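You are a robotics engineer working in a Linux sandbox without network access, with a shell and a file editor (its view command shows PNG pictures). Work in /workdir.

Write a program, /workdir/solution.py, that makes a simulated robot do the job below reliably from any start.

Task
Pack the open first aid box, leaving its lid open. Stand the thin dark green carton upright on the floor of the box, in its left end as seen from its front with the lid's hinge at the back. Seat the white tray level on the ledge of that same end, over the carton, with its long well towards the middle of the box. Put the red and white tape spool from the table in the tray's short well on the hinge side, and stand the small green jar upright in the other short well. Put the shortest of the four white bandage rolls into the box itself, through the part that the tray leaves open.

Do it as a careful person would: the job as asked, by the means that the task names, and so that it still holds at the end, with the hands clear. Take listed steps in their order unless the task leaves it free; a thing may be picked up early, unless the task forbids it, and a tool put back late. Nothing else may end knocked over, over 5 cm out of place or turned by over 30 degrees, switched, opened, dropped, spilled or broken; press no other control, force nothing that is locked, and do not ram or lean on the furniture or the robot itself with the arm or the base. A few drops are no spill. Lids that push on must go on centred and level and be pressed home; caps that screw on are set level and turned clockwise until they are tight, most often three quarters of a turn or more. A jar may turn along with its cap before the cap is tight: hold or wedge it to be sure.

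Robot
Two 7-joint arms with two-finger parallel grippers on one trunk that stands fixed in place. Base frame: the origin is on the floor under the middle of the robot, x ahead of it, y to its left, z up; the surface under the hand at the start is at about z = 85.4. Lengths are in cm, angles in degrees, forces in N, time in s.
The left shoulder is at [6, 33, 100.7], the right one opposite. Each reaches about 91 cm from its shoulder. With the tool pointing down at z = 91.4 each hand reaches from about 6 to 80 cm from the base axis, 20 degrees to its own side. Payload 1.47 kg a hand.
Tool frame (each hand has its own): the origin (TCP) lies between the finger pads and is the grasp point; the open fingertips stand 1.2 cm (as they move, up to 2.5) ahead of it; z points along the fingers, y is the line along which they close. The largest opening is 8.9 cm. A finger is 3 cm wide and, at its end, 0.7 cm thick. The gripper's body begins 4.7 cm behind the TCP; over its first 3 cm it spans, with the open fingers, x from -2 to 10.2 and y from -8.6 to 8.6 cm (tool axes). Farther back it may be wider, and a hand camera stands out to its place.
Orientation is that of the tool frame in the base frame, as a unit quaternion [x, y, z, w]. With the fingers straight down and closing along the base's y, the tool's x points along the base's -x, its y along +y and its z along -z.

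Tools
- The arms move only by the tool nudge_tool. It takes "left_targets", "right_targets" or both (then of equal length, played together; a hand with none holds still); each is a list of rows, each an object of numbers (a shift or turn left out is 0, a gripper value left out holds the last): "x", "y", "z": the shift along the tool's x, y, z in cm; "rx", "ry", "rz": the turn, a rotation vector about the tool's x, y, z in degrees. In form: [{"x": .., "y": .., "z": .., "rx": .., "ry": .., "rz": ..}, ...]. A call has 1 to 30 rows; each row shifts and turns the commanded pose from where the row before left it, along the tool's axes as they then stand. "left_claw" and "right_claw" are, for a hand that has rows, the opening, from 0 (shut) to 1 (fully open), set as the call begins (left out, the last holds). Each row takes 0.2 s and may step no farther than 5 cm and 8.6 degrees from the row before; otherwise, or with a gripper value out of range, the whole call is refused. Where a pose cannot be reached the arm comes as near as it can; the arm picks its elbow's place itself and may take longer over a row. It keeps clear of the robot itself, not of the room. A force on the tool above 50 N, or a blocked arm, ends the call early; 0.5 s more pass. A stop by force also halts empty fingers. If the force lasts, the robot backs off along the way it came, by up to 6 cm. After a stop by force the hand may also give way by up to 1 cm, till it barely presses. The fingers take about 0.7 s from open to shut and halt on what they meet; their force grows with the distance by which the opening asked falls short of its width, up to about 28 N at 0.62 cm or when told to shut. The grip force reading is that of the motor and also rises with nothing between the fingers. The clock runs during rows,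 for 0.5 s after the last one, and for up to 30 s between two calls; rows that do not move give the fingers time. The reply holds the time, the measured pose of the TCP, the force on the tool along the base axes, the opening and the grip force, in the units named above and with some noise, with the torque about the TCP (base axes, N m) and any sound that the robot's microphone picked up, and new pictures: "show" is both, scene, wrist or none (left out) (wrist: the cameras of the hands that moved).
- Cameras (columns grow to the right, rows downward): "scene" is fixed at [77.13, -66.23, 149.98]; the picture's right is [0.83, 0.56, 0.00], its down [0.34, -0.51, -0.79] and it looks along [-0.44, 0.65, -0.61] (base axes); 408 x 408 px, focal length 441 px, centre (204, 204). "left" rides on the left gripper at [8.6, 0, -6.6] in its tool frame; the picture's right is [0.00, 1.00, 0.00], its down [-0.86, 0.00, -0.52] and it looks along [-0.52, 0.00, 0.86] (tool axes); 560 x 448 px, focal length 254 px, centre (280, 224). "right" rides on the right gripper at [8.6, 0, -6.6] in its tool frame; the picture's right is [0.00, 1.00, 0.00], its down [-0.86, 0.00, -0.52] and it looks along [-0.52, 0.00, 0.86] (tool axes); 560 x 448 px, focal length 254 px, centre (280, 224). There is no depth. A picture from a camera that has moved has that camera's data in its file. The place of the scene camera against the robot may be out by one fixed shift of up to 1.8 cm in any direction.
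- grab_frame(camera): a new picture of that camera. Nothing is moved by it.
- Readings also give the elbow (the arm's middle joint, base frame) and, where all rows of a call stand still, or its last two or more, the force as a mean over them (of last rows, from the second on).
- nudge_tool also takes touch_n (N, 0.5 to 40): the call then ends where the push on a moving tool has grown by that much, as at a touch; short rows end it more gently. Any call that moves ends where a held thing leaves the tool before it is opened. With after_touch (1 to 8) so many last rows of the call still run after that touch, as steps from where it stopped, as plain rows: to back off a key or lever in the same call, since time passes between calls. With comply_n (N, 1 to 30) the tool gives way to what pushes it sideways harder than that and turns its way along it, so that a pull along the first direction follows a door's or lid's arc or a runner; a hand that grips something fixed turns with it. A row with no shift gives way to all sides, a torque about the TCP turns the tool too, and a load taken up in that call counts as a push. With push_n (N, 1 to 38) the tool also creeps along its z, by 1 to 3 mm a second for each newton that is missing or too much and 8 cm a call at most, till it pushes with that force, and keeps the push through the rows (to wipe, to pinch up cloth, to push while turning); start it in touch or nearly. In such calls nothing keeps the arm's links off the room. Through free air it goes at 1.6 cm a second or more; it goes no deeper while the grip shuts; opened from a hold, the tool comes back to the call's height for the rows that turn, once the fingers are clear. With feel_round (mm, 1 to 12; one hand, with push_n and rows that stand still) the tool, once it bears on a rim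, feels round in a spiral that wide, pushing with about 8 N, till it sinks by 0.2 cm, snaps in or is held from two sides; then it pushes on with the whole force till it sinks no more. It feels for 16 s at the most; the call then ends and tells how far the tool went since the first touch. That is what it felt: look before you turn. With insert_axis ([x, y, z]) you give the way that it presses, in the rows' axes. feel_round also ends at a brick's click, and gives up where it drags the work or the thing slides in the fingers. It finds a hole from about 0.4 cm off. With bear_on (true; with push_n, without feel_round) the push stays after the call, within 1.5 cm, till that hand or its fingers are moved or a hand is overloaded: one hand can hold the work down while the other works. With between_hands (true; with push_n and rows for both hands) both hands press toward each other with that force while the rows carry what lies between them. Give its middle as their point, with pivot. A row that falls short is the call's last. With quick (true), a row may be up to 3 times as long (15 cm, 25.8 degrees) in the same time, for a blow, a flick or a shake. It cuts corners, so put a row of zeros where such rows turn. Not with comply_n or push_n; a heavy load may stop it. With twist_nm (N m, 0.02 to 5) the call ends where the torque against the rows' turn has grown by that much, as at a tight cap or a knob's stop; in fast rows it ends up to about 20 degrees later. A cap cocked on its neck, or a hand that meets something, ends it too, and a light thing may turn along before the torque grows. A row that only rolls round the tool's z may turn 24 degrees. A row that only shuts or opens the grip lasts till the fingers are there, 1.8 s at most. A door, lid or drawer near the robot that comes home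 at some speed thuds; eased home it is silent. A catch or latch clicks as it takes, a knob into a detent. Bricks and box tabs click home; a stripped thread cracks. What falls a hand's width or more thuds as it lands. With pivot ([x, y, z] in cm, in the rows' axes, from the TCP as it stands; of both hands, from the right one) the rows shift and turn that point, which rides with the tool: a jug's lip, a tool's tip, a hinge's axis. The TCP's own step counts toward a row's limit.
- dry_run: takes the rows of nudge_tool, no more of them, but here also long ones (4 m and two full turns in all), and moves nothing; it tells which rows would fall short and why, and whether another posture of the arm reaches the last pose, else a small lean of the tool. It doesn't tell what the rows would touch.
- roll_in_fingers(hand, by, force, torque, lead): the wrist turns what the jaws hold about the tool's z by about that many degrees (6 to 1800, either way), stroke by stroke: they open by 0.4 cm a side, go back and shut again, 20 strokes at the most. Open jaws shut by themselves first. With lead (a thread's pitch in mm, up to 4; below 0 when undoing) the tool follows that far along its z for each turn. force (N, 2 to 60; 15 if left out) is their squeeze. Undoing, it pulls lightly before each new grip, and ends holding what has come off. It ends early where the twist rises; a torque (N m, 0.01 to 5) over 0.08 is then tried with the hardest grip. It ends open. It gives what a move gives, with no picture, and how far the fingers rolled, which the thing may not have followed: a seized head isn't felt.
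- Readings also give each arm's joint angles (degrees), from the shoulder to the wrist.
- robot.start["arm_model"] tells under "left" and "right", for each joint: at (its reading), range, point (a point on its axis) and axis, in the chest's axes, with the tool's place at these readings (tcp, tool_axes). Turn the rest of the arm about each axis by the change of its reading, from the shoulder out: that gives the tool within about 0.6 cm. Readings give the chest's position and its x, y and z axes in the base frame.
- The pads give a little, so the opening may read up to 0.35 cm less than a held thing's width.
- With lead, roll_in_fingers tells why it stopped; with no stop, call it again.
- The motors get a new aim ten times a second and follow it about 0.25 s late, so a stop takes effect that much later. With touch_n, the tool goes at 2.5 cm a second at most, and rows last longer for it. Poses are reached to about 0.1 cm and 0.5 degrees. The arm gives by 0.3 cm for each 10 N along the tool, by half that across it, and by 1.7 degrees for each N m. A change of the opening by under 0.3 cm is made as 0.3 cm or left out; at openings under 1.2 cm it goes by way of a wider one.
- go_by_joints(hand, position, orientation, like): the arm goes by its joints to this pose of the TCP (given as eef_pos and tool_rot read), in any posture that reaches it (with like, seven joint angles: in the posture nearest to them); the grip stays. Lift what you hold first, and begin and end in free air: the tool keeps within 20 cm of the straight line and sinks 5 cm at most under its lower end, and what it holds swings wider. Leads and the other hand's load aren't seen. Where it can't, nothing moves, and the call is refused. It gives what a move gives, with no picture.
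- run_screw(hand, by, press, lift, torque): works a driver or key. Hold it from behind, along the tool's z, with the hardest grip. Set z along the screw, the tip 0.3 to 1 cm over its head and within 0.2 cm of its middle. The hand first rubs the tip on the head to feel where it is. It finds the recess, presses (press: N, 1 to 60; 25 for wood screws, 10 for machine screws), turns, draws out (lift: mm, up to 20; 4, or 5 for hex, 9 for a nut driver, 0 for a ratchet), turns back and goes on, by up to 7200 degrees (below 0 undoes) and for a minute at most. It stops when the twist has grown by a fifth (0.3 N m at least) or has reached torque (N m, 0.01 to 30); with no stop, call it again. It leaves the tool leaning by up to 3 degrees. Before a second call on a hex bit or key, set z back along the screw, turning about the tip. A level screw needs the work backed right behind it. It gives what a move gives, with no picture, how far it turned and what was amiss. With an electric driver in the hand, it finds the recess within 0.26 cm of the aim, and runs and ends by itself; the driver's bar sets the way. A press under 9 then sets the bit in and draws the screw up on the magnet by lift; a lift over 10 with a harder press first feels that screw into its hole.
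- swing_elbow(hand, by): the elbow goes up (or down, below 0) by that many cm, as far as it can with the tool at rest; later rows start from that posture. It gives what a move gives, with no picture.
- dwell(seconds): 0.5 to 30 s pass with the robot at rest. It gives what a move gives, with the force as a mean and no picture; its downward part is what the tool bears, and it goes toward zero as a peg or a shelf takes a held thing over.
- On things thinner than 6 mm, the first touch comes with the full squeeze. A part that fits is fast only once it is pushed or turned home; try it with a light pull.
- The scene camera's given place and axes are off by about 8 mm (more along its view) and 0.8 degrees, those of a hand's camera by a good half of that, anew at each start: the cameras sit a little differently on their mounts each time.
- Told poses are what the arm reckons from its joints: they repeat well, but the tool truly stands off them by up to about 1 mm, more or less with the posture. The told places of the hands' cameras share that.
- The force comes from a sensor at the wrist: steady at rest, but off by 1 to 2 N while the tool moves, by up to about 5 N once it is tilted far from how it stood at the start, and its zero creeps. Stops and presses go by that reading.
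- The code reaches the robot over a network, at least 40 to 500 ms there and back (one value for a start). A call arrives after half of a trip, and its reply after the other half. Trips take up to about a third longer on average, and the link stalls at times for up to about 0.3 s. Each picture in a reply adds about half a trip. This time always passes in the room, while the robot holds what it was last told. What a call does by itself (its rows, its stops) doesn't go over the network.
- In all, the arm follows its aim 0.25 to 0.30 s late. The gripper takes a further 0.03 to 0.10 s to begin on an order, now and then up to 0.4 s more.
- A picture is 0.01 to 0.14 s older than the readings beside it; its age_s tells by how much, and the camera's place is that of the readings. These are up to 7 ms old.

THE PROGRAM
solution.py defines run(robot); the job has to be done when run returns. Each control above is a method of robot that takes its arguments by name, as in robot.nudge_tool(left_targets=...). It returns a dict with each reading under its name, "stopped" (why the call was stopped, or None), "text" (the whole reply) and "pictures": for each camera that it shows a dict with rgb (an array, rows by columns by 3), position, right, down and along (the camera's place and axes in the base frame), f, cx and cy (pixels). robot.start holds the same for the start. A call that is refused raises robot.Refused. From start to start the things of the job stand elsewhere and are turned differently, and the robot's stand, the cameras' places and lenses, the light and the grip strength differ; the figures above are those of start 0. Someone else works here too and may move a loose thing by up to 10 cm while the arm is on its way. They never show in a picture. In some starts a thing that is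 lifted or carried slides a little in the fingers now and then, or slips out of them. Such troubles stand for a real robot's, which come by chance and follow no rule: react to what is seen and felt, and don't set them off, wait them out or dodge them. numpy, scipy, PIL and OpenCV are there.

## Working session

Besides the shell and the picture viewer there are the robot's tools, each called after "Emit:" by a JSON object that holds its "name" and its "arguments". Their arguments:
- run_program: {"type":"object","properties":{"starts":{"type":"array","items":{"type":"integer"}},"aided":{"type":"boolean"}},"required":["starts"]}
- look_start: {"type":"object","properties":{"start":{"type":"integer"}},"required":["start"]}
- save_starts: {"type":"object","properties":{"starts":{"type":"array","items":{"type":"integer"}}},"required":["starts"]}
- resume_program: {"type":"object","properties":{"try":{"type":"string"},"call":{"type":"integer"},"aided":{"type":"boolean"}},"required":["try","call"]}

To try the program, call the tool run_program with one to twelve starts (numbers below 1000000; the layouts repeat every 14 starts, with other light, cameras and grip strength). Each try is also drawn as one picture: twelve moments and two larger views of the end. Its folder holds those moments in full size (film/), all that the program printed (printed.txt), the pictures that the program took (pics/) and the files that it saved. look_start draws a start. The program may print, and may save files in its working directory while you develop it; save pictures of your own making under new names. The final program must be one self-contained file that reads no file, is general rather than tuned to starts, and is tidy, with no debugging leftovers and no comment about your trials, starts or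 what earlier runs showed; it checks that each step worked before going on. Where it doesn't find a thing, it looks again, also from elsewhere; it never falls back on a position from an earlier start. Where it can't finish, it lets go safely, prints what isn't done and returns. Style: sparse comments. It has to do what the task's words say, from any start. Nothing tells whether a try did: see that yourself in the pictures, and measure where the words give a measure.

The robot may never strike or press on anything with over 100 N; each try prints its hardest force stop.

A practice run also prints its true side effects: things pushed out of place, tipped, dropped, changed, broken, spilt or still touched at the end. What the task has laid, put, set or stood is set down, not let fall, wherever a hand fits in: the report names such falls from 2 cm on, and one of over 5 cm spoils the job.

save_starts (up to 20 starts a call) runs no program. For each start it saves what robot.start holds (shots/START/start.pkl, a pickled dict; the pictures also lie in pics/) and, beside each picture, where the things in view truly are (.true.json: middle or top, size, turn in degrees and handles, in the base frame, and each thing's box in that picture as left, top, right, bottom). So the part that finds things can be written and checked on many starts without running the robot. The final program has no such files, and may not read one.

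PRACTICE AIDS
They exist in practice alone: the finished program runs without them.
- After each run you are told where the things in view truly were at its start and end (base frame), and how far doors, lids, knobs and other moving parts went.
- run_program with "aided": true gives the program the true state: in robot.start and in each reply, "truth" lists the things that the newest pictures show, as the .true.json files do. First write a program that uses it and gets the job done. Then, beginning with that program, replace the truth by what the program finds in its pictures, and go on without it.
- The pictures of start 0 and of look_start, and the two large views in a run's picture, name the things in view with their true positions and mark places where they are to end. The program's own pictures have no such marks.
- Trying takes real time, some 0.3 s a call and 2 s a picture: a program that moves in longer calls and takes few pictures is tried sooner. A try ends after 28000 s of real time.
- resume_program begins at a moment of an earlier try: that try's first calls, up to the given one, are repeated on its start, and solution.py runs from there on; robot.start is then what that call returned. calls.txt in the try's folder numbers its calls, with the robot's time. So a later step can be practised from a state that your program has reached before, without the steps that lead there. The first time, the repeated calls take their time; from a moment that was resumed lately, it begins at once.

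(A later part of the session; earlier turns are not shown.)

Emit:
{"name": "run_program", "arguments": {"starts": [60,61,62,63,64,65,66,67,68,69,70,71]}}

```text
start 60: the program ran to its end; ended at 274 s after 130 calls; force stops 0; side effects: none; picture: runs/018_start60/film.png
truly, at the start (base frame, cm): dark green carton middle [34.1, 20.1, 87.1], turned -83.0 degrees; left end of the first aid box top [54.1, 12.6, 84.3], turned -83.0 degrees; white tray middle [28.1, 5.9, 85.6], turned 44.0 degrees; first aid box ledge top [54.1, 12.7, 93.3], turned -83.0 degrees; tape spool middle [49.4, -20.3, 85.4], turned -63.0 degrees; tray's back well top [24.5, 7.3, 84.3], turned 44.0 degrees; green balm jar middle [37.0, -13.8, 86.5], turned -83.0 degrees; tray's front well top [29.4, 2.2, 84.3], turned 44.0 degrees; short bandage roll middle [63.2, -18.0, 85.3]; first aid box middle [55.1, 6.5, 90.3], turned -83.0 degrees; red latch middle [70.8, 8.3, 112.2], turned to -20.0 degrees (shut 0.0, open 80.0); balm jar lid middle [37.0, -13.8, 88.7], turned -83.0 degrees; first aid box lid middle [70.2, 8.2, 103.3], turned to 115.0 degrees (shut 0.0, open 115.0); red carrying handle middle [70.4, 8.2, 100.5], turned to 0.0 degrees (shut 0.0, open 90.0); light blue carton middle [57.5, 4.5, 87.6], turned -82.0 degrees
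truly, at the end (base frame, cm): dark green carton middle [54.1, 12.7, 87.4], turned 166.0 degrees; white tray middle [54.1, 12.5, 94.8], turned -83.0 degrees; first aid box ledge top [54.1, 12.7, 93.3], turned -83.0 degrees; tape spool middle [57.6, 14.6, 94.9], turned 18.0 degrees; tray's back well top [57.4, 14.6, 93.5], turned -83.0 degrees; green balm jar middle [50.6, 13.7, 96.0], turned -16.0 degrees; tray's front well top [50.4, 13.7, 93.5], turned -83.0 degrees; short bandage roll middle [55.7, -2.0, 85.6]; first aid box middle [55.1, 6.5, 90.3], turned -83.0 degrees; balm jar lid middle [50.6, 13.7, 98.2], turned -16.0 degrees; gauze packet middle [58.4, -31.1, 84.5]; white tape cover middle [57.6, 14.6, 94.9], turned 18.0 degrees; bandage roll middle [58.8, -22.0, 85.3]
truly, parts that move: red latch turns from 0 (shut) to 80 (open) degrees: -20 at the start, -20 to -20 on the way, -20 at the end; first aid box lid turns from 0 (shut) to 115 (open) degrees: 115 at the start, 115 to 115 on the way, 115 at the end; red carrying handle turns from 0 (shut) to 90 (open) degrees: 0 at the start, 0 to 0.1 on the way, 0.1 at the end
The box is packed.
time 273.6

start 61: the program ran to its end; ended at 251 s after 129 calls; force stops 0; side effects: none; picture: runs/018_start61/film.png
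truly, at the start (base frame, cm): dark green carton middle [42.0, 10.7, 87.8], turned 13.0 degrees; left end of the first aid box top [62.5, 1.3, 85.0], turned -93.0 degrees; white tray middle [34.0, -7.9, 86.2], turned -43.0 degrees; first aid box ledge top [62.5, 1.4, 93.9], turned -93.0 degrees; tape spool middle [52.3, -30.3, 86.0], turned -73.0 degrees; tray's back well top [35.3, -4.2, 85.0], turned -43.0 degrees; green balm jar middle [41.1, -21.7, 87.2], turned -93.0 degrees; tray's front well top [30.5, -9.3, 85.0], turned -43.0 degrees; short bandage roll middle [66.2, -30.3, 85.9]; first aid box middle [62.4, -4.9, 90.9], turned -93.0 degrees; balm jar lid middle [41.1, -21.7, 89.4], turned -93.0 degrees; red latch middle [78.2, -5.8, 112.8], turned to -20.0 degrees (shut 0.0, open 80.0); light blue carton middle [64.4, -7.3, 88.3], turned -92.0 degrees; first aid box lid middle [77.6, -5.8, 103.9], turned to 115.0 degrees (shut 0.0, open 115.0)
truly, at the end (base frame, cm): dark green carton middle [62.5, 1.3, 88.1], turned -3.0 degrees; white tray middle [62.5, 1.2, 95.4], turned -94.0 degrees; first aid box ledge top [62.5, 1.4, 93.9], turned -93.0 degrees; tape spool middle [66.3, 2.6, 95.5], turned -77.0 degrees; tray's back well top [66.1, 2.6, 94.2], turned -94.0 degrees; green balm jar middle [59.2, 3.1, 96.7], turned -114.0 degrees; tray's front well top [59.1, 3.1, 94.2], turned -94.0 degrees; short bandage roll middle [61.5, -13.3, 86.2]; first aid box middle [62.4, -4.9, 90.9], turned -93.0 degrees; gauze packet middle [59.3, -42.5, 85.2]; bandage roll middle [61.4, -33.4, 85.9]
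truly, parts that move: red latch turns from 0 (shut) to 80 (open) degrees: -20 at the start, -20 to -20 on the way, -20 at the end; first aid box lid turns from 0 (shut) to 115 (open) degrees: 115 at the start, 115 to 115 on the way, 115 at the end; red carrying handle turns from 0 (shut) to 90 (open) degrees: 0 at the start, 0 to 0.1 on the way, 0.1 at the end
The box is packed.
time 250.7

start 62: the program ran to its end; ended at 271 s after 132 calls; force stops 0; side effects: aid box tipped; salts carton tipped; lozenge carton tipped; aid box was pushed out of place; picture: runs/018_start62/film.png
truly, at the start (base frame, cm): dark green carton middle [37.7, 18.4, 87.7], turned 1.0 degrees; left end of the first aid box top [59.9, 8.0, 84.9], turned -90.0 degrees; white tray middle [38.1, 5.0, 86.2], turned 177.0 degrees; first aid box ledge top [59.9, 8.1, 93.9], turned -90.0 degrees; tape spool middle [51.5, -24.2, 86.0], turned -70.0 degrees; tray's back well top [39.5, 1.4, 84.9], turned 177.0 degrees; green balm jar middle [39.9, -16.2, 87.1], turned -90.0 degrees; tray's front well top [39.9, 8.4, 84.9], turned 177.0 degrees; short bandage roll middle [65.4, -23.4, 85.9]; first aid box middle [60.2, 1.8, 90.9], turned -90.0 degrees; balm jar lid middle [39.9, -16.2, 89.3], turned -90.0 degrees
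truly, at the end (base frame, cm): dark green carton middle [70.1, 9.1, 86.8], turned -2.0 degrees; left end of the first aid box top [65.2, 9.8, 90.8], turned -92.0 degrees; white tray middle [38.2, 5.1, 86.2], turned 140.0 degrees; first aid box ledge top [73.5, 9.7, 94.0], turned -92.0 degrees; tape spool middle [51.5, -24.2, 86.0], turned -70.0 degrees; tray's back well top [37.2, 1.4, 84.9], turned 140.0 degrees; green balm jar middle [39.9, -16.2, 87.1], turned -90.0 degrees; tray's front well top [41.7, 6.7, 84.9], turned 140.0 degrees; short bandage roll middle [65.4, -23.4, 85.9]; first aid box middle [70.7, 3.5, 92.6], turned -92.0 degrees; balm jar lid middle [39.9, -16.2, 89.3], turned -90.0 degrees; white tape cover middle [51.5, -24.2, 86.0], turned -70.0 degrees; gauze packet middle [59.2, -35.9, 85.1]; bandage roll middle [60.9, -26.7, 85.9]
truly, parts that move: red latch turns from 0 (shut) to 80 (open) degrees: -20 at the start, -20 to -20 on the way, -20 at the end; first aid box lid turns from 0 (shut) to 115 (open) degrees: 115 at the start, 71.5 to 115 on the way, 72.7 at the end; red carrying handle turns from 0 (shut) to 90 (open) degrees: 0 at the start, 0 to 1.7 on the way, 1.7 at the end
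carton: it slipped out of the fingers
carton: it slipped out of the fingers
tray: it slipped out of the fingers
tray: the box is no longer where it was seen
Stopped: the box was not found
Not packed: tray, spool, jar, roll
time 271.3

start 63: the program ran to its end; ended at 265 s after 130 calls; force stops 0; side effects: none; picture: runs/018_start63/film.png
truly, at the start (base frame, cm): dark green carton middle [38.2, 13.3, 87.8], turned -96.0 degrees; left end of the first aid box top [56.1, 1.5, 85.0], turned -96.0 degrees; white tray middle [30.5, 2.4, 86.3], turned -82.0 degrees; first aid box ledge top [56.1, 1.6, 93.9], turned -96.0 degrees; tape spool middle [44.4, -29.5, 86.1], turned -76.0 degrees; tray's back well top [33.8, 4.5, 85.0], turned -82.0 degrees; green balm jar middle [33.7, -20.4, 87.2], turned -96.0 degrees; tray's front well top [26.8, 3.5, 85.0], turned -82.0 degrees; short bandage roll middle [58.3, -30.2, 86.0]; first aid box middle [55.8, -4.7, 91.0], turned -96.0 degrees; balm jar lid middle [33.7, -20.4, 89.4], turned -96.0 degrees; red latch middle [71.5, -6.3, 112.9], turned to -20.0 degrees (shut 0.0, open 80.0); first aid box lid middle [70.9, -6.3, 103.9], turned to 115.0 degrees (shut 0.0, open 115.0)
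truly, at the end (base frame, cm): dark green carton middle [56.2, 1.6, 88.1], turned 154.0 degrees; white tray middle [56.1, 1.6, 95.5], turned -96.0 degrees; first aid box ledge top [56.1, 1.6, 93.9], turned -96.0 degrees; tape spool middle [60.0, 2.8, 95.6], turned -88.0 degrees; tray's back well top [59.7, 2.8, 94.2], turned -96.0 degrees; green balm jar middle [52.7, 3.6, 96.7], turned -44.0 degrees; tray's front well top [52.7, 3.5, 94.2], turned -96.0 degrees; short bandage roll middle [54.4, -13.0, 86.3]; first aid box middle [55.8, -4.7, 91.0], turned -96.0 degrees; gauze packet middle [50.8, -42.0, 85.2]; bandage roll middle [53.3, -32.9, 85.9]; bandage roll middle [63.6, -46.1, 85.9]; balm jar lid middle [52.7, 3.6, 98.9], turned -44.0 degrees
truly, parts that move: red latch turns from 0 (shut) to 80 (open) degrees: -20 at the start, -20 to -20 on the way, -20 at the end; first aid box lid turns from 0 (shut) to 115 (open) degrees: 115 at the start, 115 to 115 on the way, 115 at the end; red carrying handle turns from 0 (shut) to 90 (open) degrees: 0 at the start, 0 to 0.1 on the way, 0.1 at the end
The box is packed.
time 264.6

start 64: the program ran to its end; ended at 277 s after 135 calls; force stops 0; side effects: none; picture: runs/018_start64/film.png
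truly, at the start (base frame, cm): dark green carton middle [38.6, 21.0, 88.0], turned -98.0 degrees; left end of the first aid box top [57.9, 12.5, 85.2], turned -83.0 degrees; white tray middle [36.5, 7.8, 86.5], turned -16.0 degrees; first aid box ledge top [57.9, 12.6, 94.1], turned -83.0 degrees; tape spool middle [53.5, -20.4, 86.3], turned -63.0 degrees; tray's back well top [35.9, 11.6, 85.2], turned -16.0 degrees; green balm jar middle [41.0, -13.9, 87.4], turned -83.0 degrees; tray's front well top [34.0, 4.9, 85.2], turned -16.0 degrees; short bandage roll middle [67.2, -18.0, 86.2]; first aid box middle [59.0, 6.4, 91.2], turned -83.0 degrees; balm jar lid middle [41.0, -13.9, 89.6], turned -83.0 degrees; white tape cover middle [53.5, -20.4, 86.3], turned -63.0 degrees; red latch middle [74.7, 8.3, 113.1], turned to -20.0 degrees (shut 0.0, open 80.0); first aid box lid middle [74.1, 8.2, 104.1], turned to 115.0 degrees (shut 0.0, open 115.0); light blue carton middle [61.4, 4.4, 88.5], turned -82.0 degrees; red carrying handle middle [74.2, 8.2, 101.4], turned to 0.0 degrees (shut 0.0, open 90.0)
truly, at the end (base frame, cm): dark green carton middle [57.8, 12.4, 88.3], turned 167.0 degrees; white tray middle [57.9, 12.5, 95.7], turned -83.0 degrees; first aid box ledge top [57.9, 12.6, 94.1], turned -83.0 degrees; tape spool middle [61.3, 14.5, 95.8], turned 18.0 degrees; tray's back well top [61.2, 14.5, 94.4], turned -83.0 degrees; green balm jar middle [54.2, 13.7, 96.9], turned -31.0 degrees; tray's front well top [54.2, 13.7, 94.4], turned -83.0 degrees; short bandage roll middle [59.5, -2.1, 86.5]; first aid box middle [59.0, 6.4, 91.2], turned -83.0 degrees; balm jar lid middle [54.2, 13.7, 99.1], turned -31.0 degrees; gauze packet middle [62.5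, -31.2, 85.4]; white tape cover middle [61.3, 14.5, 95.8], turned 18.0 degrees; bandage roll middle [62.9, -21.8, 86.1]
truly, parts that move: red latch turns from 0 (shut) to 80 (open) degrees: -20 at the start, -20 to -20 on the way, -20 at the end; first aid box lid turns from 0 (shut) to 115 (open) degrees: 115 at the start, 115 to 115 on the way, 115 at the end; red carrying handle turns from 0 (shut) to 90 (open) degrees: 0 at the start, 0 to 0.1 on the way, 0.1 at the end
The box is packed.
time 276.4

start 65: the program ran to its end; ended at 276 s after 130 calls; force stops 0; side effects: none; picture: runs/018_start65/film.png
truly, at the start (base frame, cm): dark green carton middle [36.1, 19.5, 88.1], turned 30.0 degrees; left end of the first aid box top [56.7, 6.0, 85.3], turned -95.0 degrees; white tray middle [27.5, 6.0, 86.5], turned 146.0 degrees; first aid box ledge top [56.7, 6.1, 94.2], turned -95.0 degrees; tape spool middle [45.4, -25.2, 86.3], turned -75.0 degrees; tray's back well top [26.9, 2.2, 85.3], turned 146.0 degrees; green balm jar middle [34.6, -16.2, 87.5], turned -95.0 degrees; tray's front well top [30.8, 8.0, 85.3], turned 146.0 degrees; short bandage roll middle [59.4, -25.7, 86.2]; first aid box middle [56.5, -0.2, 91.3], turned -95.0 degrees; balm jar lid middle [34.6, -16.2, 89.7], turned -95.0 degrees; red latch middle [72.2, -1.6, 113.2], turned to -20.0 degrees (shut 0.0, open 80.0); white tape cover middle [45.4, -25.2, 86.3], turned -75.0 degrees; first aid box lid middle [71.6, -1.6, 104.2], turned to 115.0 degrees (shut 0.0, open 115.0); light blue carton middle [58.4, -2.6, 88.6], turned -94.0 degrees; red carrying handle middle [71.7, -1.6, 101.5], turned to 0.0 degrees (shut 0.0, open 90.0)
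truly, at the end (base frame, cm): dark green carton middle [56.7, 6.0, 88.4], turned -25.0 degrees; white tray middle [56.8, 6.0, 95.7], turned -96.0 degrees; first aid box ledge top [56.7, 6.1, 94.2], turned -95.0 degrees; tape spool middle [60.7, 7.3, 95.8], turned -85.0 degrees; tray's back well top [60.4, 7.3, 94.5], turned -96.0 degrees; green balm jar middle [53.6, 8.0, 97.0], turned -173.0 degrees; tray's front well top [53.4, 8.0, 94.5], turned -96.0 degrees; short bandage roll middle [55.2, -8.5, 86.6]; first aid box middle [56.5, -0.2, 91.3], turned -95.0 degrees; gauze packet middle [52.0, -37.6, 85.5]; bandage roll middle [54.3, -28.5, 86.2]; balm jar lid middle [53.6, 8.0, 99.2], turned -173.0 degrees; bandage roll middle [64.8, -41.5, 86.2]
truly, parts that move: red latch turns from 0 (shut) to 80 (open) degrees: -20 at the start, -20 to -20 on the way, -20 at the end; first aid box lid turns from 0 (shut) to 115 (open) degrees: 115 at the start, 115 to 115 on the way, 115 at the end; red carrying handle turns from 0 (shut) to 90 (open) degrees: 0 at the start, 0 to 0.1 on the way, 0.1 at the end
The box is packed.
time 276.0

start 66: the program ran to its end; ended at 263 s after 138 calls; force stops 0; side effects: none; picture: runs/018_start66/film.png
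truly, at the start (base frame, cm): dark green carton middle [38.1, 14.2, 88.9], turned -103.0 degrees; left end of the first aid box top [59.2, 4.8, 86.1], turned -90.0 degrees; white tray middle [30.5, -4.5, 87.4], turned 10.0 degrees; first aid box ledge top [59.2, 4.9, 95.1], turned -90.0 degrees; tape spool middle [50.7, -27.4, 87.2], turned -70.0 degrees; tray's back well top [28.3, -1.3, 86.1], turned 10.0 degrees; green balm jar middle [39.1, -19.4, 88.3], turned -90.0 degrees; tray's front well top [29.5, -8.2, 86.1], turned 10.0 degrees; short bandage roll middle [64.7, -26.6, 87.1]; first aid box middle [59.5, -1.4, 92.1], turned -90.0 degrees; balm jar lid middle [39.1, -19.4, 90.5], turned -90.0 degrees; white tape cover middle [50.7, -27.4, 87.2], turned -70.0 degrees
truly, at the end (base frame, cm): white tray middle [59.2, 4.7, 96.6], turned -90.0 degrees; first aid box ledge top [59.2, 4.9, 95.1], turned -90.0 degrees; tape spool middle [62.8, 6.1, 96.7], turned -72.0 degrees; tray's back well top [62.7, 6.3, 95.3], turned -90.0 degrees; green balm jar middle [55.7, 6.3, 97.8], turned -105.0 degrees; tray's front well top [55.7, 6.3, 95.3], turned -90.0 degrees; short bandage roll middle [59.1, -9.9, 87.4]; first aid box middle [59.5, -1.4, 92.1], turned -90.0 degrees; gauze packet middle [58.4, -39.1, 86.3]; bandage roll middle [59.7, -29.9, 87.0]; balm jar lid middle [55.7, 6.3, 100.0], turned -105.0 degrees
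truly, parts that move: red latch turns from 0 (shut) to 80 (open) degrees: -20 at the start, -20 to -20 on the way, -20 at the end; first aid box lid turns from 0 (shut) to 115 (open) degrees: 115 at the start, 115 to 115 on the way, 115 at the end; red carrying handle turns from 0 (shut) to 90 (open) degrees: 0 at the start, 0 to 0.1 on the way, 0.1 at the end
carton: it slipped out of the fingers
The box is packed.
time 263.1

start 67: the program ran to its end; ended at 261 s after 130 calls; force stops 0; side effects: none; picture: runs/018_start67/film.png
truly, at the start (base frame, cm): dark green carton middle [34.1, 19.6, 88.9], turned -127.0 degrees; left end of the first aid box top [57.0, 9.1, 86.1], turned -87.0 degrees; white tray middle [36.9, 6.2, 87.4], turned -157.0 degrees; first aid box ledge top [57.0, 9.2, 95.1], turned -87.0 degrees; tape spool middle [50.3, -23.5, 87.2], turned -67.0 degrees; tray's back well top [39.8, 3.6, 86.1], turned -157.0 degrees; green balm jar middle [38.3, -16.1, 88.3], turned -87.0 degrees; tray's front well top [37.1, 10.0, 86.1], turned -157.0 degrees; short bandage roll middle [64.2, -22.0, 87.1]; first aid box middle [57.7, 2.9, 92.1], turned -87.0 degrees; balm jar lid middle [38.3, -16.1, 90.5], turned -87.0 degrees; red latch middle [73.5, 3.7, 114.0], turned to -20.0 degrees (shut 0.0, open 80.0); first aid box lid middle [72.9, 3.7, 105.1], turned to 115.0 degrees (shut 0.0, open 115.0); light blue carton middle [59.9, 0.8, 89.4], turned -86.0 degrees; red carrying handle middle [73.0, 3.7, 102.3], turned to 0.0 degrees (shut 0.0, open 90.0)
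truly, at the end (base frame, cm): dark green carton middle [57.1, 9.0, 89.2], turned -157.0 degrees; white tray middle [57.0, 9.0, 96.6], turned -87.0 degrees; first aid box ledge top [57.0, 9.2, 95.1], turned -87.0 degrees; tape spool middle [60.6, 10.9, 96.7], turned -78.0 degrees; tray's back well top [60.4, 10.9, 95.3], turned -87.0 degrees; green balm jar middle [53.5, 10.5, 97.8], turned -114.0 degrees; tray's front well top [53.4, 10.4, 95.3], turned -87.0 degrees; short bandage roll middle [57.6, -5.5, 87.4]; first aid box middle [57.7, 2.9, 92.1], turned -87.0 degrees; gauze packet middle [58.6, -34.8, 86.3]; balm jar lid middle [53.5, 10.5, 100.0], turned -114.0 degrees; bandage roll middle [59.5, -25.7, 87.1]; white tape cover middle [60.6, 10.9, 96.7], turned -78.0 degrees
truly, parts that move: red latch turns from 0 (shut) to 80 (open) degrees: -20 at the start, -20 to -20 on the way, -20 at the end; first aid box lid turns from 0 (shut) to 115 (open) degrees: 115 at the start, 115 to 115 on the way, 115 at the end; red carrying handle turns from 0 (shut) to 90 (open) degrees: 0 at the start, 0 to 0.1 on the way, 0.1 at the end
The box is packed.
time 261.0

start 68: the program ran to its end; ended at 296 s after 144 calls; force stops 0; side effects: none; picture: runs/018_start68/film.png
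truly, at the start (base frame, cm): dark green carton middle [45.9, 11.4, 88.4], turned -96.0 degrees; left end of the first aid box top [63.8, -0.2, 85.6], turned -96.0 degrees; white tray middle [40.1, -9.0, 86.8], turned -171.0 degrees; first aid box ledge top [63.8, -0.1, 94.5], turned -96.0 degrees; tape spool middle [52.2, -31.4, 86.6], turned -76.0 degrees; tray's back well top [42.2, -12.2, 85.6], turned -171.0 degrees; green balm jar middle [41.5, -22.3, 87.8], turned -96.0 degrees; tray's front well top [41.2, -5.2, 85.6], turned -171.0 degrees; short bandage roll middle [66.2, -32.0, 86.5]; first aid box middle [63.5, -6.4, 91.6], turned -96.0 degrees; balm jar lid middle [41.5, -22.3, 90.0], turned -96.0 degrees; white tape cover middle [52.2, -31.4, 86.6], turned -76.0 degrees
truly, at the end (base frame, cm): dark green carton middle [63.8, -0.3, 88.7], turned -145.0 degrees; left end of the first aid box top [63.7, -0.3, 85.6], turned -95.0 degrees; white tray middle [63.8, -0.4, 96.0], turned -95.0 degrees; first aid box ledge top [63.7, -0.2, 94.5], turned -95.0 degrees; tape spool middle [67.7, 0.8, 96.1], turned -86.0 degrees; tray's back well top [67.4, 0.9, 94.8], turned -95.0 degrees; green balm jar middle [60.5, 1.6, 97.3], turned -115.0 degrees; tray's front well top [60.5, 1.6, 94.8], turned -95.0 degrees; short bandage roll middle [62.0, -14.8, 86.9]; first aid box middle [63.5, -6.5, 91.6], turned -95.0 degrees; gauze packet middle [58.7, -43.8, 85.8]; bandage roll middle [61.1, -34.8, 86.5]
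truly, parts that move: red latch turns from 0 (shut) to 80 (open) degrees: -20 at the start, -20 to -20 on the way, -20 at the end; first aid box lid turns from 0 (shut) to 115 (open) degrees: 115 at the start, 115 to 115 on the way, 115 at the end; red carrying handle turns from 0 (shut) to 90 (open) degrees: 0 at the start, 0 to 0.1 on the way, 0.1 at the end
tray: the fingers met something on the way down
The box is packed.
time 295.5

start 69: the program ran to its end; ended at 299 s after 130 calls; force stops 0; side effects: none; picture: runs/018_start69/film.png
truly, at the start (base frame, cm): dark green carton middle [38.4, 9.9, 88.2], turned 35.0 degrees; left end of the first aid box top [59.4, -0.9, 85.4], turned -95.0 degrees; white tray middle [39.5, -10.6, 86.7], turned 71.0 degrees; first aid box ledge top [59.4, -0.8, 94.4], turned -95.0 degrees; tape spool middle [48.0, -32.1, 86.5], turned -75.0 degrees; tray's back well top [35.7, -11.0, 85.4], turned 71.0 degrees; green balm jar middle [37.2, -23.1, 87.6], turned -95.0 degrees; tray's front well top [42.3, -13.2, 85.4], turned 71.0 degrees; short bandage roll middle [61.9, -32.7, 86.4]; first aid box middle [59.1, -7.1, 91.4], turned -95.0 degrees; balm jar lid middle [37.2, -23.1, 89.8], turned -95.0 degrees; red latch middle [74.8, -8.6, 113.3], turned to -20.0 degrees (shut 0.0, open 80.0); first aid box lid middle [74.2, -8.6, 104.4], turned to 115.0 degrees (shut 0.0, open 115.0); light blue carton middle [61.0, -9.6, 88.7], turned -94.0 degrees; red carrying handle middle [74.3, -8.6, 101.6], turned to 0.0 degrees (shut 0.0, open 90.0)
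truly, at the end (base frame, cm): dark green carton middle [59.5, -0.9, 88.5], turned -5.0 degrees; left end of the first aid box top [59.3, -0.9, 85.4], turned -95.0 degrees; white tray middle [59.3, -1.0, 95.9], turned -94.0 degrees; first aid box ledge top [59.3, -0.8, 94.4], turned -95.0 degrees; tape spool middle [63.1, 0.5, 96.0], turned -81.0 degrees; tray's back well top [62.9, 0.4, 94.6], turned -94.0 degrees; green balm jar middle [55.9, 1.0, 97.1], turned -162.0 degrees; tray's front well top [55.9, 0.9, 94.6], turned -94.0 degrees; short bandage roll middle [57.9, -15.5, 86.7]; first aid box middle [59.1, -7.1, 91.4], turned -95.0 degrees; gauze packet middle [54.5, -44.6, 85.6]; bandage roll middle [56.8, -35.8, 86.3]
truly, parts that move: red latch turns from 0 (shut) to 80 (open) degrees: -20 at the start, -20 to -20 on the way, -20 at the end; first aid box lid turns from 0 (shut) to 115 (open) degrees: 115 at the start, 115 to 115 on the way, 115 at the end; red carrying handle turns from 0 (shut) to 90 (open) degrees: 0 at the start, 0 to 0.2 on the way, 0.2 at the end
The box is packed.
time 298.7

start 70: the program ran to its end; ended at 271 s after 132 calls; force stops 0; side effects: lozenge carton tipped; picture: runs/018_start70/film.png
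truly, at the start (base frame, cm): dark green carton middle [35.9, 11.9, 88.5], turned -97.0 degrees; left end of the first aid box top [58.4, 1.8, 85.7], turned -93.0 degrees; white tray middle [33.2, -4.7, 87.0], turned 34.0 degrees; first aid box ledge top [58.4, 1.9, 94.6], turned -93.0 degrees; tape spool middle [48.6, -29.9, 86.8], turned -73.0 degrees; tray's back well top [29.9, -2.7, 85.7], turned 34.0 degrees; green balm jar middle [37.3, -21.5, 87.9], turned -93.0 degrees; tray's front well top [33.8, -8.6, 85.7], turned 34.0 degrees; short bandage roll middle [62.5, -29.8, 86.7]; first aid box middle [58.4, -4.4, 91.7], turned -93.0 degrees; balm jar lid middle [37.3, -21.5, 90.1], turned -93.0 degrees
truly, at the end (base frame, cm): dark green carton middle [55.7, 0.6, 86.8], turned -180.0 degrees; left end of the first aid box top [58.4, 1.8, 85.7], turned -92.0 degrees; white tray middle [33.2, -4.7, 87.0], turned 34.0 degrees; first aid box ledge top [58.4, 1.9, 94.6], turned -92.0 degrees; tape spool middle [48.6, -29.9, 86.8], turned -73.0 degrees; tray's back well top [29.9, -2.7, 85.7], turned 34.0 degrees; green balm jar middle [37.3, -21.5, 87.9], turned -93.0 degrees; tray's front well top [33.8, -8.6, 85.7], turned 34.0 degrees; short bandage roll middle [62.5, -29.8, 86.7]; first aid box middle [58.4, -4.4, 91.7], turned -92.0 degrees; balm jar lid middle [37.3, -21.5, 90.1], turned -93.0 degrees; white tape cover middle [48.6, -29.9, 86.8], turned -73.0 degrees; gauze packet middle [55.8, -42.0, 85.9]; bandage roll middle [57.9, -32.8, 86.6]
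truly, parts that move: red latch turns from 0 (shut) to 80 (open) degrees: -20 at the start, -20 to -20 on the way, -20 at the end; first aid box lid turns from 0 (shut) to 115 (open) degrees: 115 at the start, 115 to 115 on the way, 115 at the end; red carrying handle turns from 0 (shut) to 90 (open) degrees: 0 at the start, 0 to 0.1 on the way, 0.1 at the end
carton: it slipped out of the fingers
carton: the hand cannot get at it
carton: the hand cannot get at it
carton: the hand cannot get at it
carton: the hand cannot get at it
carton: the hand cannot get at it
carton: the hand cannot get at it
carton: the hand cannot get at it
Stopped: the carton could not be packed
Not packed: carton, tray, spool, jar, roll
time 271.3

start 71: the program ran to its end; ended at 291 s after 135 calls; force stops 0; side effects: none; picture: runs/018_start71/film.png
truly, at the start (base frame, cm): dark green carton middle [39.3, 18.2, 88.0], turned 1.0 degrees; left end of the first aid box top [60.4, 6.8, 85.2], turned -95.0 degrees; white tray middle [31.9, 6.7, 86.4], turned 94.0 degrees; first aid box ledge top [60.4, 6.9, 94.1], turned -95.0 degrees; tape spool middle [49.2, -24.5, 86.2], turned -75.0 degrees; tray's back well top [28.5, 4.9, 85.2], turned 94.0 degrees; green balm jar middle [38.4, -15.6, 87.4], turned -95.0 degrees; tray's front well top [35.5, 5.3, 85.2], turned 94.0 degrees; short bandage roll middle [63.2, -25.0, 86.1]; first aid box middle [60.2, 0.6, 91.1], turned -95.0 degrees; balm jar lid middle [38.4, -15.6, 89.6], turned -95.0 degrees; white tape cover middle [49.2, -24.5, 86.2], turned -75.0 degrees; red latch middle [76.0, -0.8, 113.0], turned to -20.0 degrees (shut 0.0, open 80.0)
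truly, at the end (base frame, cm): dark green carton middle [60.3, 6.7, 88.3], turned -25.0 degrees; left end of the first aid box top [60.4, 6.8, 85.2], turned -95.0 degrees; white tray middle [60.4, 6.7, 95.6], turned -95.0 degrees; first aid box ledge top [60.4, 6.9, 94.1], turned -95.0 degrees; tape spool middle [64.1, 8.1, 95.7], turned -86.0 degrees; tray's back well top [64.0, 8.0, 94.4], turned -95.0 degrees; green balm jar middle [57.0, 8.6, 96.9], turned -88.0 degrees; tray's front well top [57.1, 8.6, 94.4], turned -95.0 degrees; short bandage roll middle [58.9, -7.8, 86.4]; first aid box middle [60.2, 0.6, 91.1], turned -95.0 degrees; gauze packet middle [55.9, -36.9, 85.4]; bandage roll middle [58.1, -28.2, 86.1]; balm jar lid middle [57.0, 8.6, 99.1], turned -88.0 degrees
truly, parts that move: red latch turns from 0 (shut) to 80 (open) degrees: -20 at the start, -20 to -20 on the way, -20 at the end; first aid box lid turns from 0 (shut) to 115 (open) degrees: 115 at the start, 115 to 115 on the way, 115 at the end; red carrying handle turns from 0 (shut) to 90 (open) degrees: 0 at the start, 0 to 0.1 on the way, 0.1 at the end
The box is packed.
time 290.8
```

```bash
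cd /workdir; ls; ls runs | tail -20; ls runs/018_start62; cat runs/018_start62/printed.txt; wc -l dev/p*.py
```

```text
dev
pics
runs
shots
solution.py
start0
016_start49
016_start51
016_start52
016_start53
017_start53
017_start54
017_start55
017_start56
018_start60
018_start61
018_start62
018_start63
018_start64
018_start65
018_start66
018_start67
018_start68
018_start69
018_start70
018_start71
calls.txt
dbg.txt
film
film.png
log2.pkl
pics
printed.txt
solution.py
carton: it slipped out of the fingers
carton: it slipped out of the fingers
tray: it slipped out of the fingers
tray: the box is no longer where it was seen
Stopped: the box was not found
Not packed: tray, spool, jar, roll
time 271.3
  183 dev/p1_geom.py
  501 dev/p2_vision.py
  107 dev/p3_arm.py
  589 dev/p4_job.py
 1380 total
```

```bash
cd /workdir/dev; cat p1_geom.py p3_arm.py
```

```text
"""Packs the open first aid box: carton, tray, tape spool, jar and the shortest bandage roll.

Lengths are in cm and angles in degrees; poses are 4 x 4 matrices in the base frame.
"""
from collections import namedtuple
from copy import copy
from itertools import product

import cv2
import numpy as np
from scipy.optimize import least_squares
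from scipy.spatial import cKDTree
from scipy.spatial.transform import Rotation

inv, norm = np.linalg.inv, np.linalg.norm


class Trouble(Exception):
    """A step did not go as planned."""


# ---------------------------------------------------------------- poses

def shift(x=0.0, y=0.0, z=0.0):
    pose = np.eye(4)
    pose[:3, 3] = x, y, z
    return pose


def turn(x=0.0, y=0.0, z=0.0):
    pose = np.eye(4)
    pose[:3, :3] = cv2.Rodrigues(np.radians(np.array([x, y, z], float)))[0]
    return pose


def flat(x, y, z, yaw):
    return shift(x, y, z) @ turn(z=yaw)


def apply(pose, points):
    return np.asarray(points, float) @ pose[:3, :3].T + pose[:3, 3]


def rotvec(pose):
    return Rotation.from_matrix(pose[:3, :3]).as_rotvec(degrees=True)


def heading(vector):
    return np.degrees(np.arctan2(vector[1], vector[0]))


def tilt(pose):
    return np.degrees(np.arccos(np.clip(pose[2, 2], -1, 1)))


def wrap(angle):
    return (angle + 180) % 360 - 180


def unit(vectors):
    return vectors / np.maximum(norm(vectors, axis=-1, keepdims=True), 1e-9)


def apart(a, b):
    return norm(a[:3, 3] - b[:3, 3])


def pointing(point, yaw, pitch):
    """Tool pose with the fingers down; a positive pitch raises the camera's side."""
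    return flat(*point, yaw) @ turn(x=180) @ turn(y=pitch)


# ---------------------------------------------------------------- shapes
# The box's frame lies under its middle, x to its right end and y to the hinge.
# Every other thing has its frame in its middle; the tray's x points to its long well.

FLOOR, LEDGE, RIM = 0.3, 9.25, 12.6
LID = shift(0, 9.0, 12.4) @ turn(x=65)
HALF = {'carton': (3.27, 1.08, 3.08), 'tray': (6.33, 7.4, 1.57), 'spool': (2.1, 2.1, 1.35),
        'jar': (2.15, 2.15, 2.7), 'roll': (3.35, 1.3, 1.25), 'blue carton': (3.1, 3.5, 3.3)}
ROUND = ('spool', 'jar')
TRAY_SEAT = shift(-6.3, 0, LEDGE + 1.57)
TRAY_FLOOR, JAR_NECK = -1.27, 0.8
CARTON_PLACE = -6.3, 0, FLOOR + HALF['carton'][2]
WELLS = {'spool': (-1.6, 3.55, TRAY_FLOOR + HALF['spool'][2]), 'jar': (-1.6, -3.45, TRAY_FLOOR + HALF['jar'][2])}
TRAY_WALLS = [((0, 7.2, 0), (6.2, 0.2, 1.57)), ((0, -7.2, 0), (6.2, 0.2, 1.57)),
              ((6.15, 0, 0), (0.2, 7.3, 1.57)), ((-6.0, 0, 0), (0.25, 7.3, 1.57)),
              ((2.65, 0, -0.15), (0.12, 7.2, 1.42)), ((-1.7, 0, -0.2), (4.4, 0.12, 1.37))]


def corners(half, centre=(0, 0, 0)):
    return np.array(list(product((-1, 1), repeat=3))) * half + centre


def circle(radius, z, count=36):
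    angle = np.arange(count) * 2 * np.pi / count
    return np.c_[radius * np.cos(angle), radius * np.sin(angle), np.full(count, z)]


SOLID = {name: np.array(list(product((-1, 0, 1), (-1, 0, 1), (-1, 1)))) * half for name, half in HALF.items()}
SOLID.update(
    box=corners((13.7, 8.3, RIM / 2), (0, 0, RIM / 2)),
    spool=np.r_[circle(2.1, -1.35), circle(2.1, 1.35)],
    jar=np.r_[circle(1.7, -2.7), circle(2.11, -2.15), circle(2.11, -0.3), circle(1.76, 2.65)],
    roll=np.r_[apply(turn(y=90), np.r_[circle(1.3, -2, 16), circle(1.3, 2, 16)]), corners((3.35, 1.4, 0.05))])


def outside(*excess):
    """Signed distance from a block, given how far the points lie beyond it along each axis."""
    excess = np.array(excess)
    return norm(np.maximum(excess, 0), axis=0) + np.minimum(excess.max(0), 0)


def block_distance(points, half, centre=(0, 0, 0)):
    return outside(*(abs(points - centre) - half).T)


def beyond_ledge(points):
    """How far points in the box's frame lie outside the ledge's inner edge, seen from above."""
    y = abs(points[..., 1])
    x = abs(points[..., 0]) + 0.89 * np.minimum(y / 6.79, 1) ** 2
    return outside(x - 10.02, y - 4.65) - 2.14


def behind_walls(points, eye):
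    """Tells which points in the box's frame are hidden from the eye by its walls."""
    at_rim = beyond_ledge(points + (eye - points) * (RIM - points[..., 2:]) / np.maximum(eye[2] - points[..., 2:], 1))
    return (points[..., 2] < RIM - 0.7) & np.where(beyond_ledge(points) < 0.8, at_rim > 0.6, at_rim < 1.6)


def box_distance(points):
    out, z = beyond_ledge(points), points[:, 2]
    lid = apply(inv(LID), points)
    return np.min([outside(np.maximum(0.045 * (z - LEDGE) - out, out - 0.6), z - LEDGE),
                   outside(abs(out - 1.05) - 0.45, abs(z - 10.8) - 1.8),
                   block_distance(lid, (14, 9.1, 3.6), (0, 9.1, -3.1)),
                   block_distance(lid, (3.8, 1.2, 1.5), (0, 17.2, 1.3))], axis=0)


def thing_distance(name, points):
    if name == 'box':
        return box_distance(points)
    if name == 'tray':
        return np.min([block_distance(points, half, centre) for centre, half in TRAY_WALLS], axis=0)
    if name in ROUND:
        return outside(norm(points[:, :2], axis=1) - HALF[name][0], abs(points[:, 2]) - HALF[name][2])
    return block_distance(points, HALF[name])


def fingertip(opening):
    """How far the fingertips stand ahead of the TCP."""
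    return np.sqrt(5.5 ** 2 - (opening / 2 - 0.9) ** 2) - 3.0


def finger_parts(opening):
    """Pad, backing and linkage of both fingers, as point sets in the tool's frame."""
    tip, y = fingertip(opening), opening / 2
    angle = np.arcsin((y - 0.9) / 5.5) + 0.53
    knuckle = np.array([3.5 + 5.35 * np.sin(angle), -9.1 + 5.35 * np.cos(angle)])
    joint = np.array([y + 2.9, tip - 5.5])
    link = [joint, (joint + knuckle) / 2, knuckle, (knuckle + (4.8, -9)) / 2, (1.4, -7.6)]
    parts = [list(product((-1.5, 0, 1.5), (y, y + 0.7), tip - np.array([0, 1.4, 2.8, 4.2]))),
             list(product((-0.95, 0.95), (y + 0.7, y + 1.4), tip - np.array([1.1, 2.6, 4.1]))),
             [(x, *p) for x in (-0.8, 0.8) for p in link] + list(product((-1.5, 1.5), (y + 0.4, y + 1.8), [tip - 4.3]))]
    return [np.array(part) * (1, side, 1) for part in parts for side in (1, -1)]


def hand_body():
    section = circle(1, 0, 24)[:, :2]
    section = np.sign(section) * abs(section) ** 0.75
    levels = -np.array([4.7, 5.5, 6.5, 7.5, 8.5, 9.5, 10.5, 11.5, 13, 15, 18, 21, 25, 29, 33])
    rings = [np.c_[section * (np.interp(-z, (4.7, 6, 13, 18, 21), (2.3, 3.1, 3.8, 3.8, 4.6)),
                              np.interp(-z, (4.7, 5.5), (4.5, 5.1))), np.full(24, z)] for z in levels]
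    camera = apply(shift(9.3, 0, -7.9) @ turn(y=-31), corners((1.4, 1.4, 1.4)))
    bracket = [np.linspace((3.6, y, -11.6), (8, y, -8.6), 7) for y in (-0.5, 0.5)]
    return np.vstack(rings + [camera] + bracket)


HAND_BODY, OPEN = hand_body(), 8.9


def hand_points(opening):
    return np.vstack(finger_parts(opening) + [HAND_BODY])


# ---------------------------------------------------------------- arms

class Slipped(Trouble):
    """The held thing has left the fingers."""


class Arm:
    """Moves one hand; `readings` is shared and holds the robot's newest reply."""

    def __init__(self, robot, name, readings):
        self.robot, self.name, self.readings = robot, name, readings
        self.side = 1 if name == 'left' else -1
        self.shoulder = np.add(readings['chest position'], robot.start['arm_model'][name]['point'][0])
        self.camera = Camera()

    @property
    def pose(self):
        pose = shift(*self.readings[f'{self.name}_eef_pos'])
        pose[:3, :3] = Rotation.from_quat(self.readings[f'{self.name}_tool_rot']).as_matrix()
        return pose

    @property
    def opening(self):
        return self.readings[f'{self.name}_gripper_width']

    @property
    def squeeze(self):
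        return self.readings[f'{self.name}_finger_force']

    def picture(self):
        shot = self.robot.grab_frame(camera=self.name)['pictures'][self.name]
        return Picture(shot, self.camera, self.pose, self.opening)

    def split(self, pose):
        """Place, lean and the wrist's twist against the line from the shoulder."""
        axis = pose[:3, 2]
        lean = unit(np.array([axis[1], -axis[0]])) * (180 - tilt(pose))
        yaw = heading((turn(*-lean) @ pose)[:3, 0])
        return np.r_[pose[:3, 3], lean, wrap(yaw - heading(pose[:3, 3] - self.shoulder))]

    def join(self, parts):
        yaw = parts[5] + heading(parts[:3] - self.shoulder)
        return shift(*parts[:3]) @ turn(*parts[3:5]) @ pointing((0, 0, 0), yaw, 0)

    def strain(self, pose):
        """Zero for an easy pose, growing towards the arm's limits, infinite beyond them."""
        axis = pose[:3, 2]
        flange = pose[:3, 3] - 24.7 * axis - self.shoulder
        stretch = norm(flange - 7.6 * unit(flange - axis * (flange @ axis)))
        twist = abs(self.split(pose)[5])
        across = max(-self.side * pose[1, 3] - 16, (-self.side * heading(flange) - 60) / 1.5)
        if not 19 < stretch < 63.3 or twist > 150 or across > 8 or norm(pose[:2, 3] - self.shoulder[:2]) < 18:
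            return np.inf
        return max(stretch - 59, 25 - stretch, across, 0) ** 2 / 12 + max(twist - 90, 0) ** 2 / 1800

    def between(self, start, end, step, swing=7.0):
        ends, count = (self.split(start), self.split(end)), 1
        while True:
            path = [self.join(parts) for parts in np.linspace(*ends, count + 1)]
            excess = max(max(apart(a, b) / step, norm(rotvec(inv(a) @ b)) / swing) for a, b in zip(path, path[1:]))
            excess = max(excess, abs(ends[1][5] - ends[0][5]) / count / 20)
            if excess <= 1 or count > 300:
                return path[1:]
            count = int(count * excess) + 1

    def nudge(self, rows, opening=None, **options):
        if opening is not None:
            options[f'{self.name}_claw'] = float(np.clip(opening / OPEN, 0, 1))
        reply = self.robot.nudge_tool(**{f'{self.name}_targets': rows}, **options)
        self.readings.update(reply)
        if reply['stopped'] and 'left the tool' in reply['stopped']:
            raise Slipped('it slipped out of the fingers')
        return reply['stopped']

    def move(self, *stations, step=4.0, opening=None, touch=None):
        """Goes through the stations in straight lines; tells whether something stopped the hand."""
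        path = [self.pose]
        for station in stations:
            if station is stations[-1] or not np.allclose(path[-1], station, atol=0.01):
                path += self.between(path[-1], station, step)
        steps = [inv(a) @ b for a, b in zip(path, path[1:])] + [np.eye(4)]
        rows = [dict(zip(('x', 'y', 'z', 'rx', 'ry', 'rz'), map(float, np.r_[s[:3, 3], rotvec(s)]))) for s in steps]
        options = {'touch_n': touch} if touch else {}
        return any(self.nudge(rows[i:i + 30], opening, **options) for i in range(0, len(rows), 30))

    def grip(self, opening):
        self.nudge([{'z': 0.0}] * 3, opening)

    def is_at(self, pose, within=0.6):
        return apart(self.pose, pose) < within and norm(rotvec(inv(pose) @ self.pose)) < 5 * within

    def is_askew(self):
        return abs(self.readings[f'{self.name}_joint angles'][2]) > 65

    def straighten(self, pose):
        """Goes to a pose in free air with the elbow up; tells whether the robot took the order."""
        azimuth, twist = heading(pose[:3, 3] - self.shoulder), self.split(pose)[5]
        try:
            self.readings.update(self.robot.go_by_joints(
                hand=self.name, position=pose[:3, 3].tolist(),
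                orientation=Rotation.from_matrix(pose[:3, :3]).as_quat().tolist(),
                like=[float(-self.side * azimuth), 0, 0, 90, 0, 80, float(self.side * twist)]))
        except self.robot.Refused:
            return False
        return True
```

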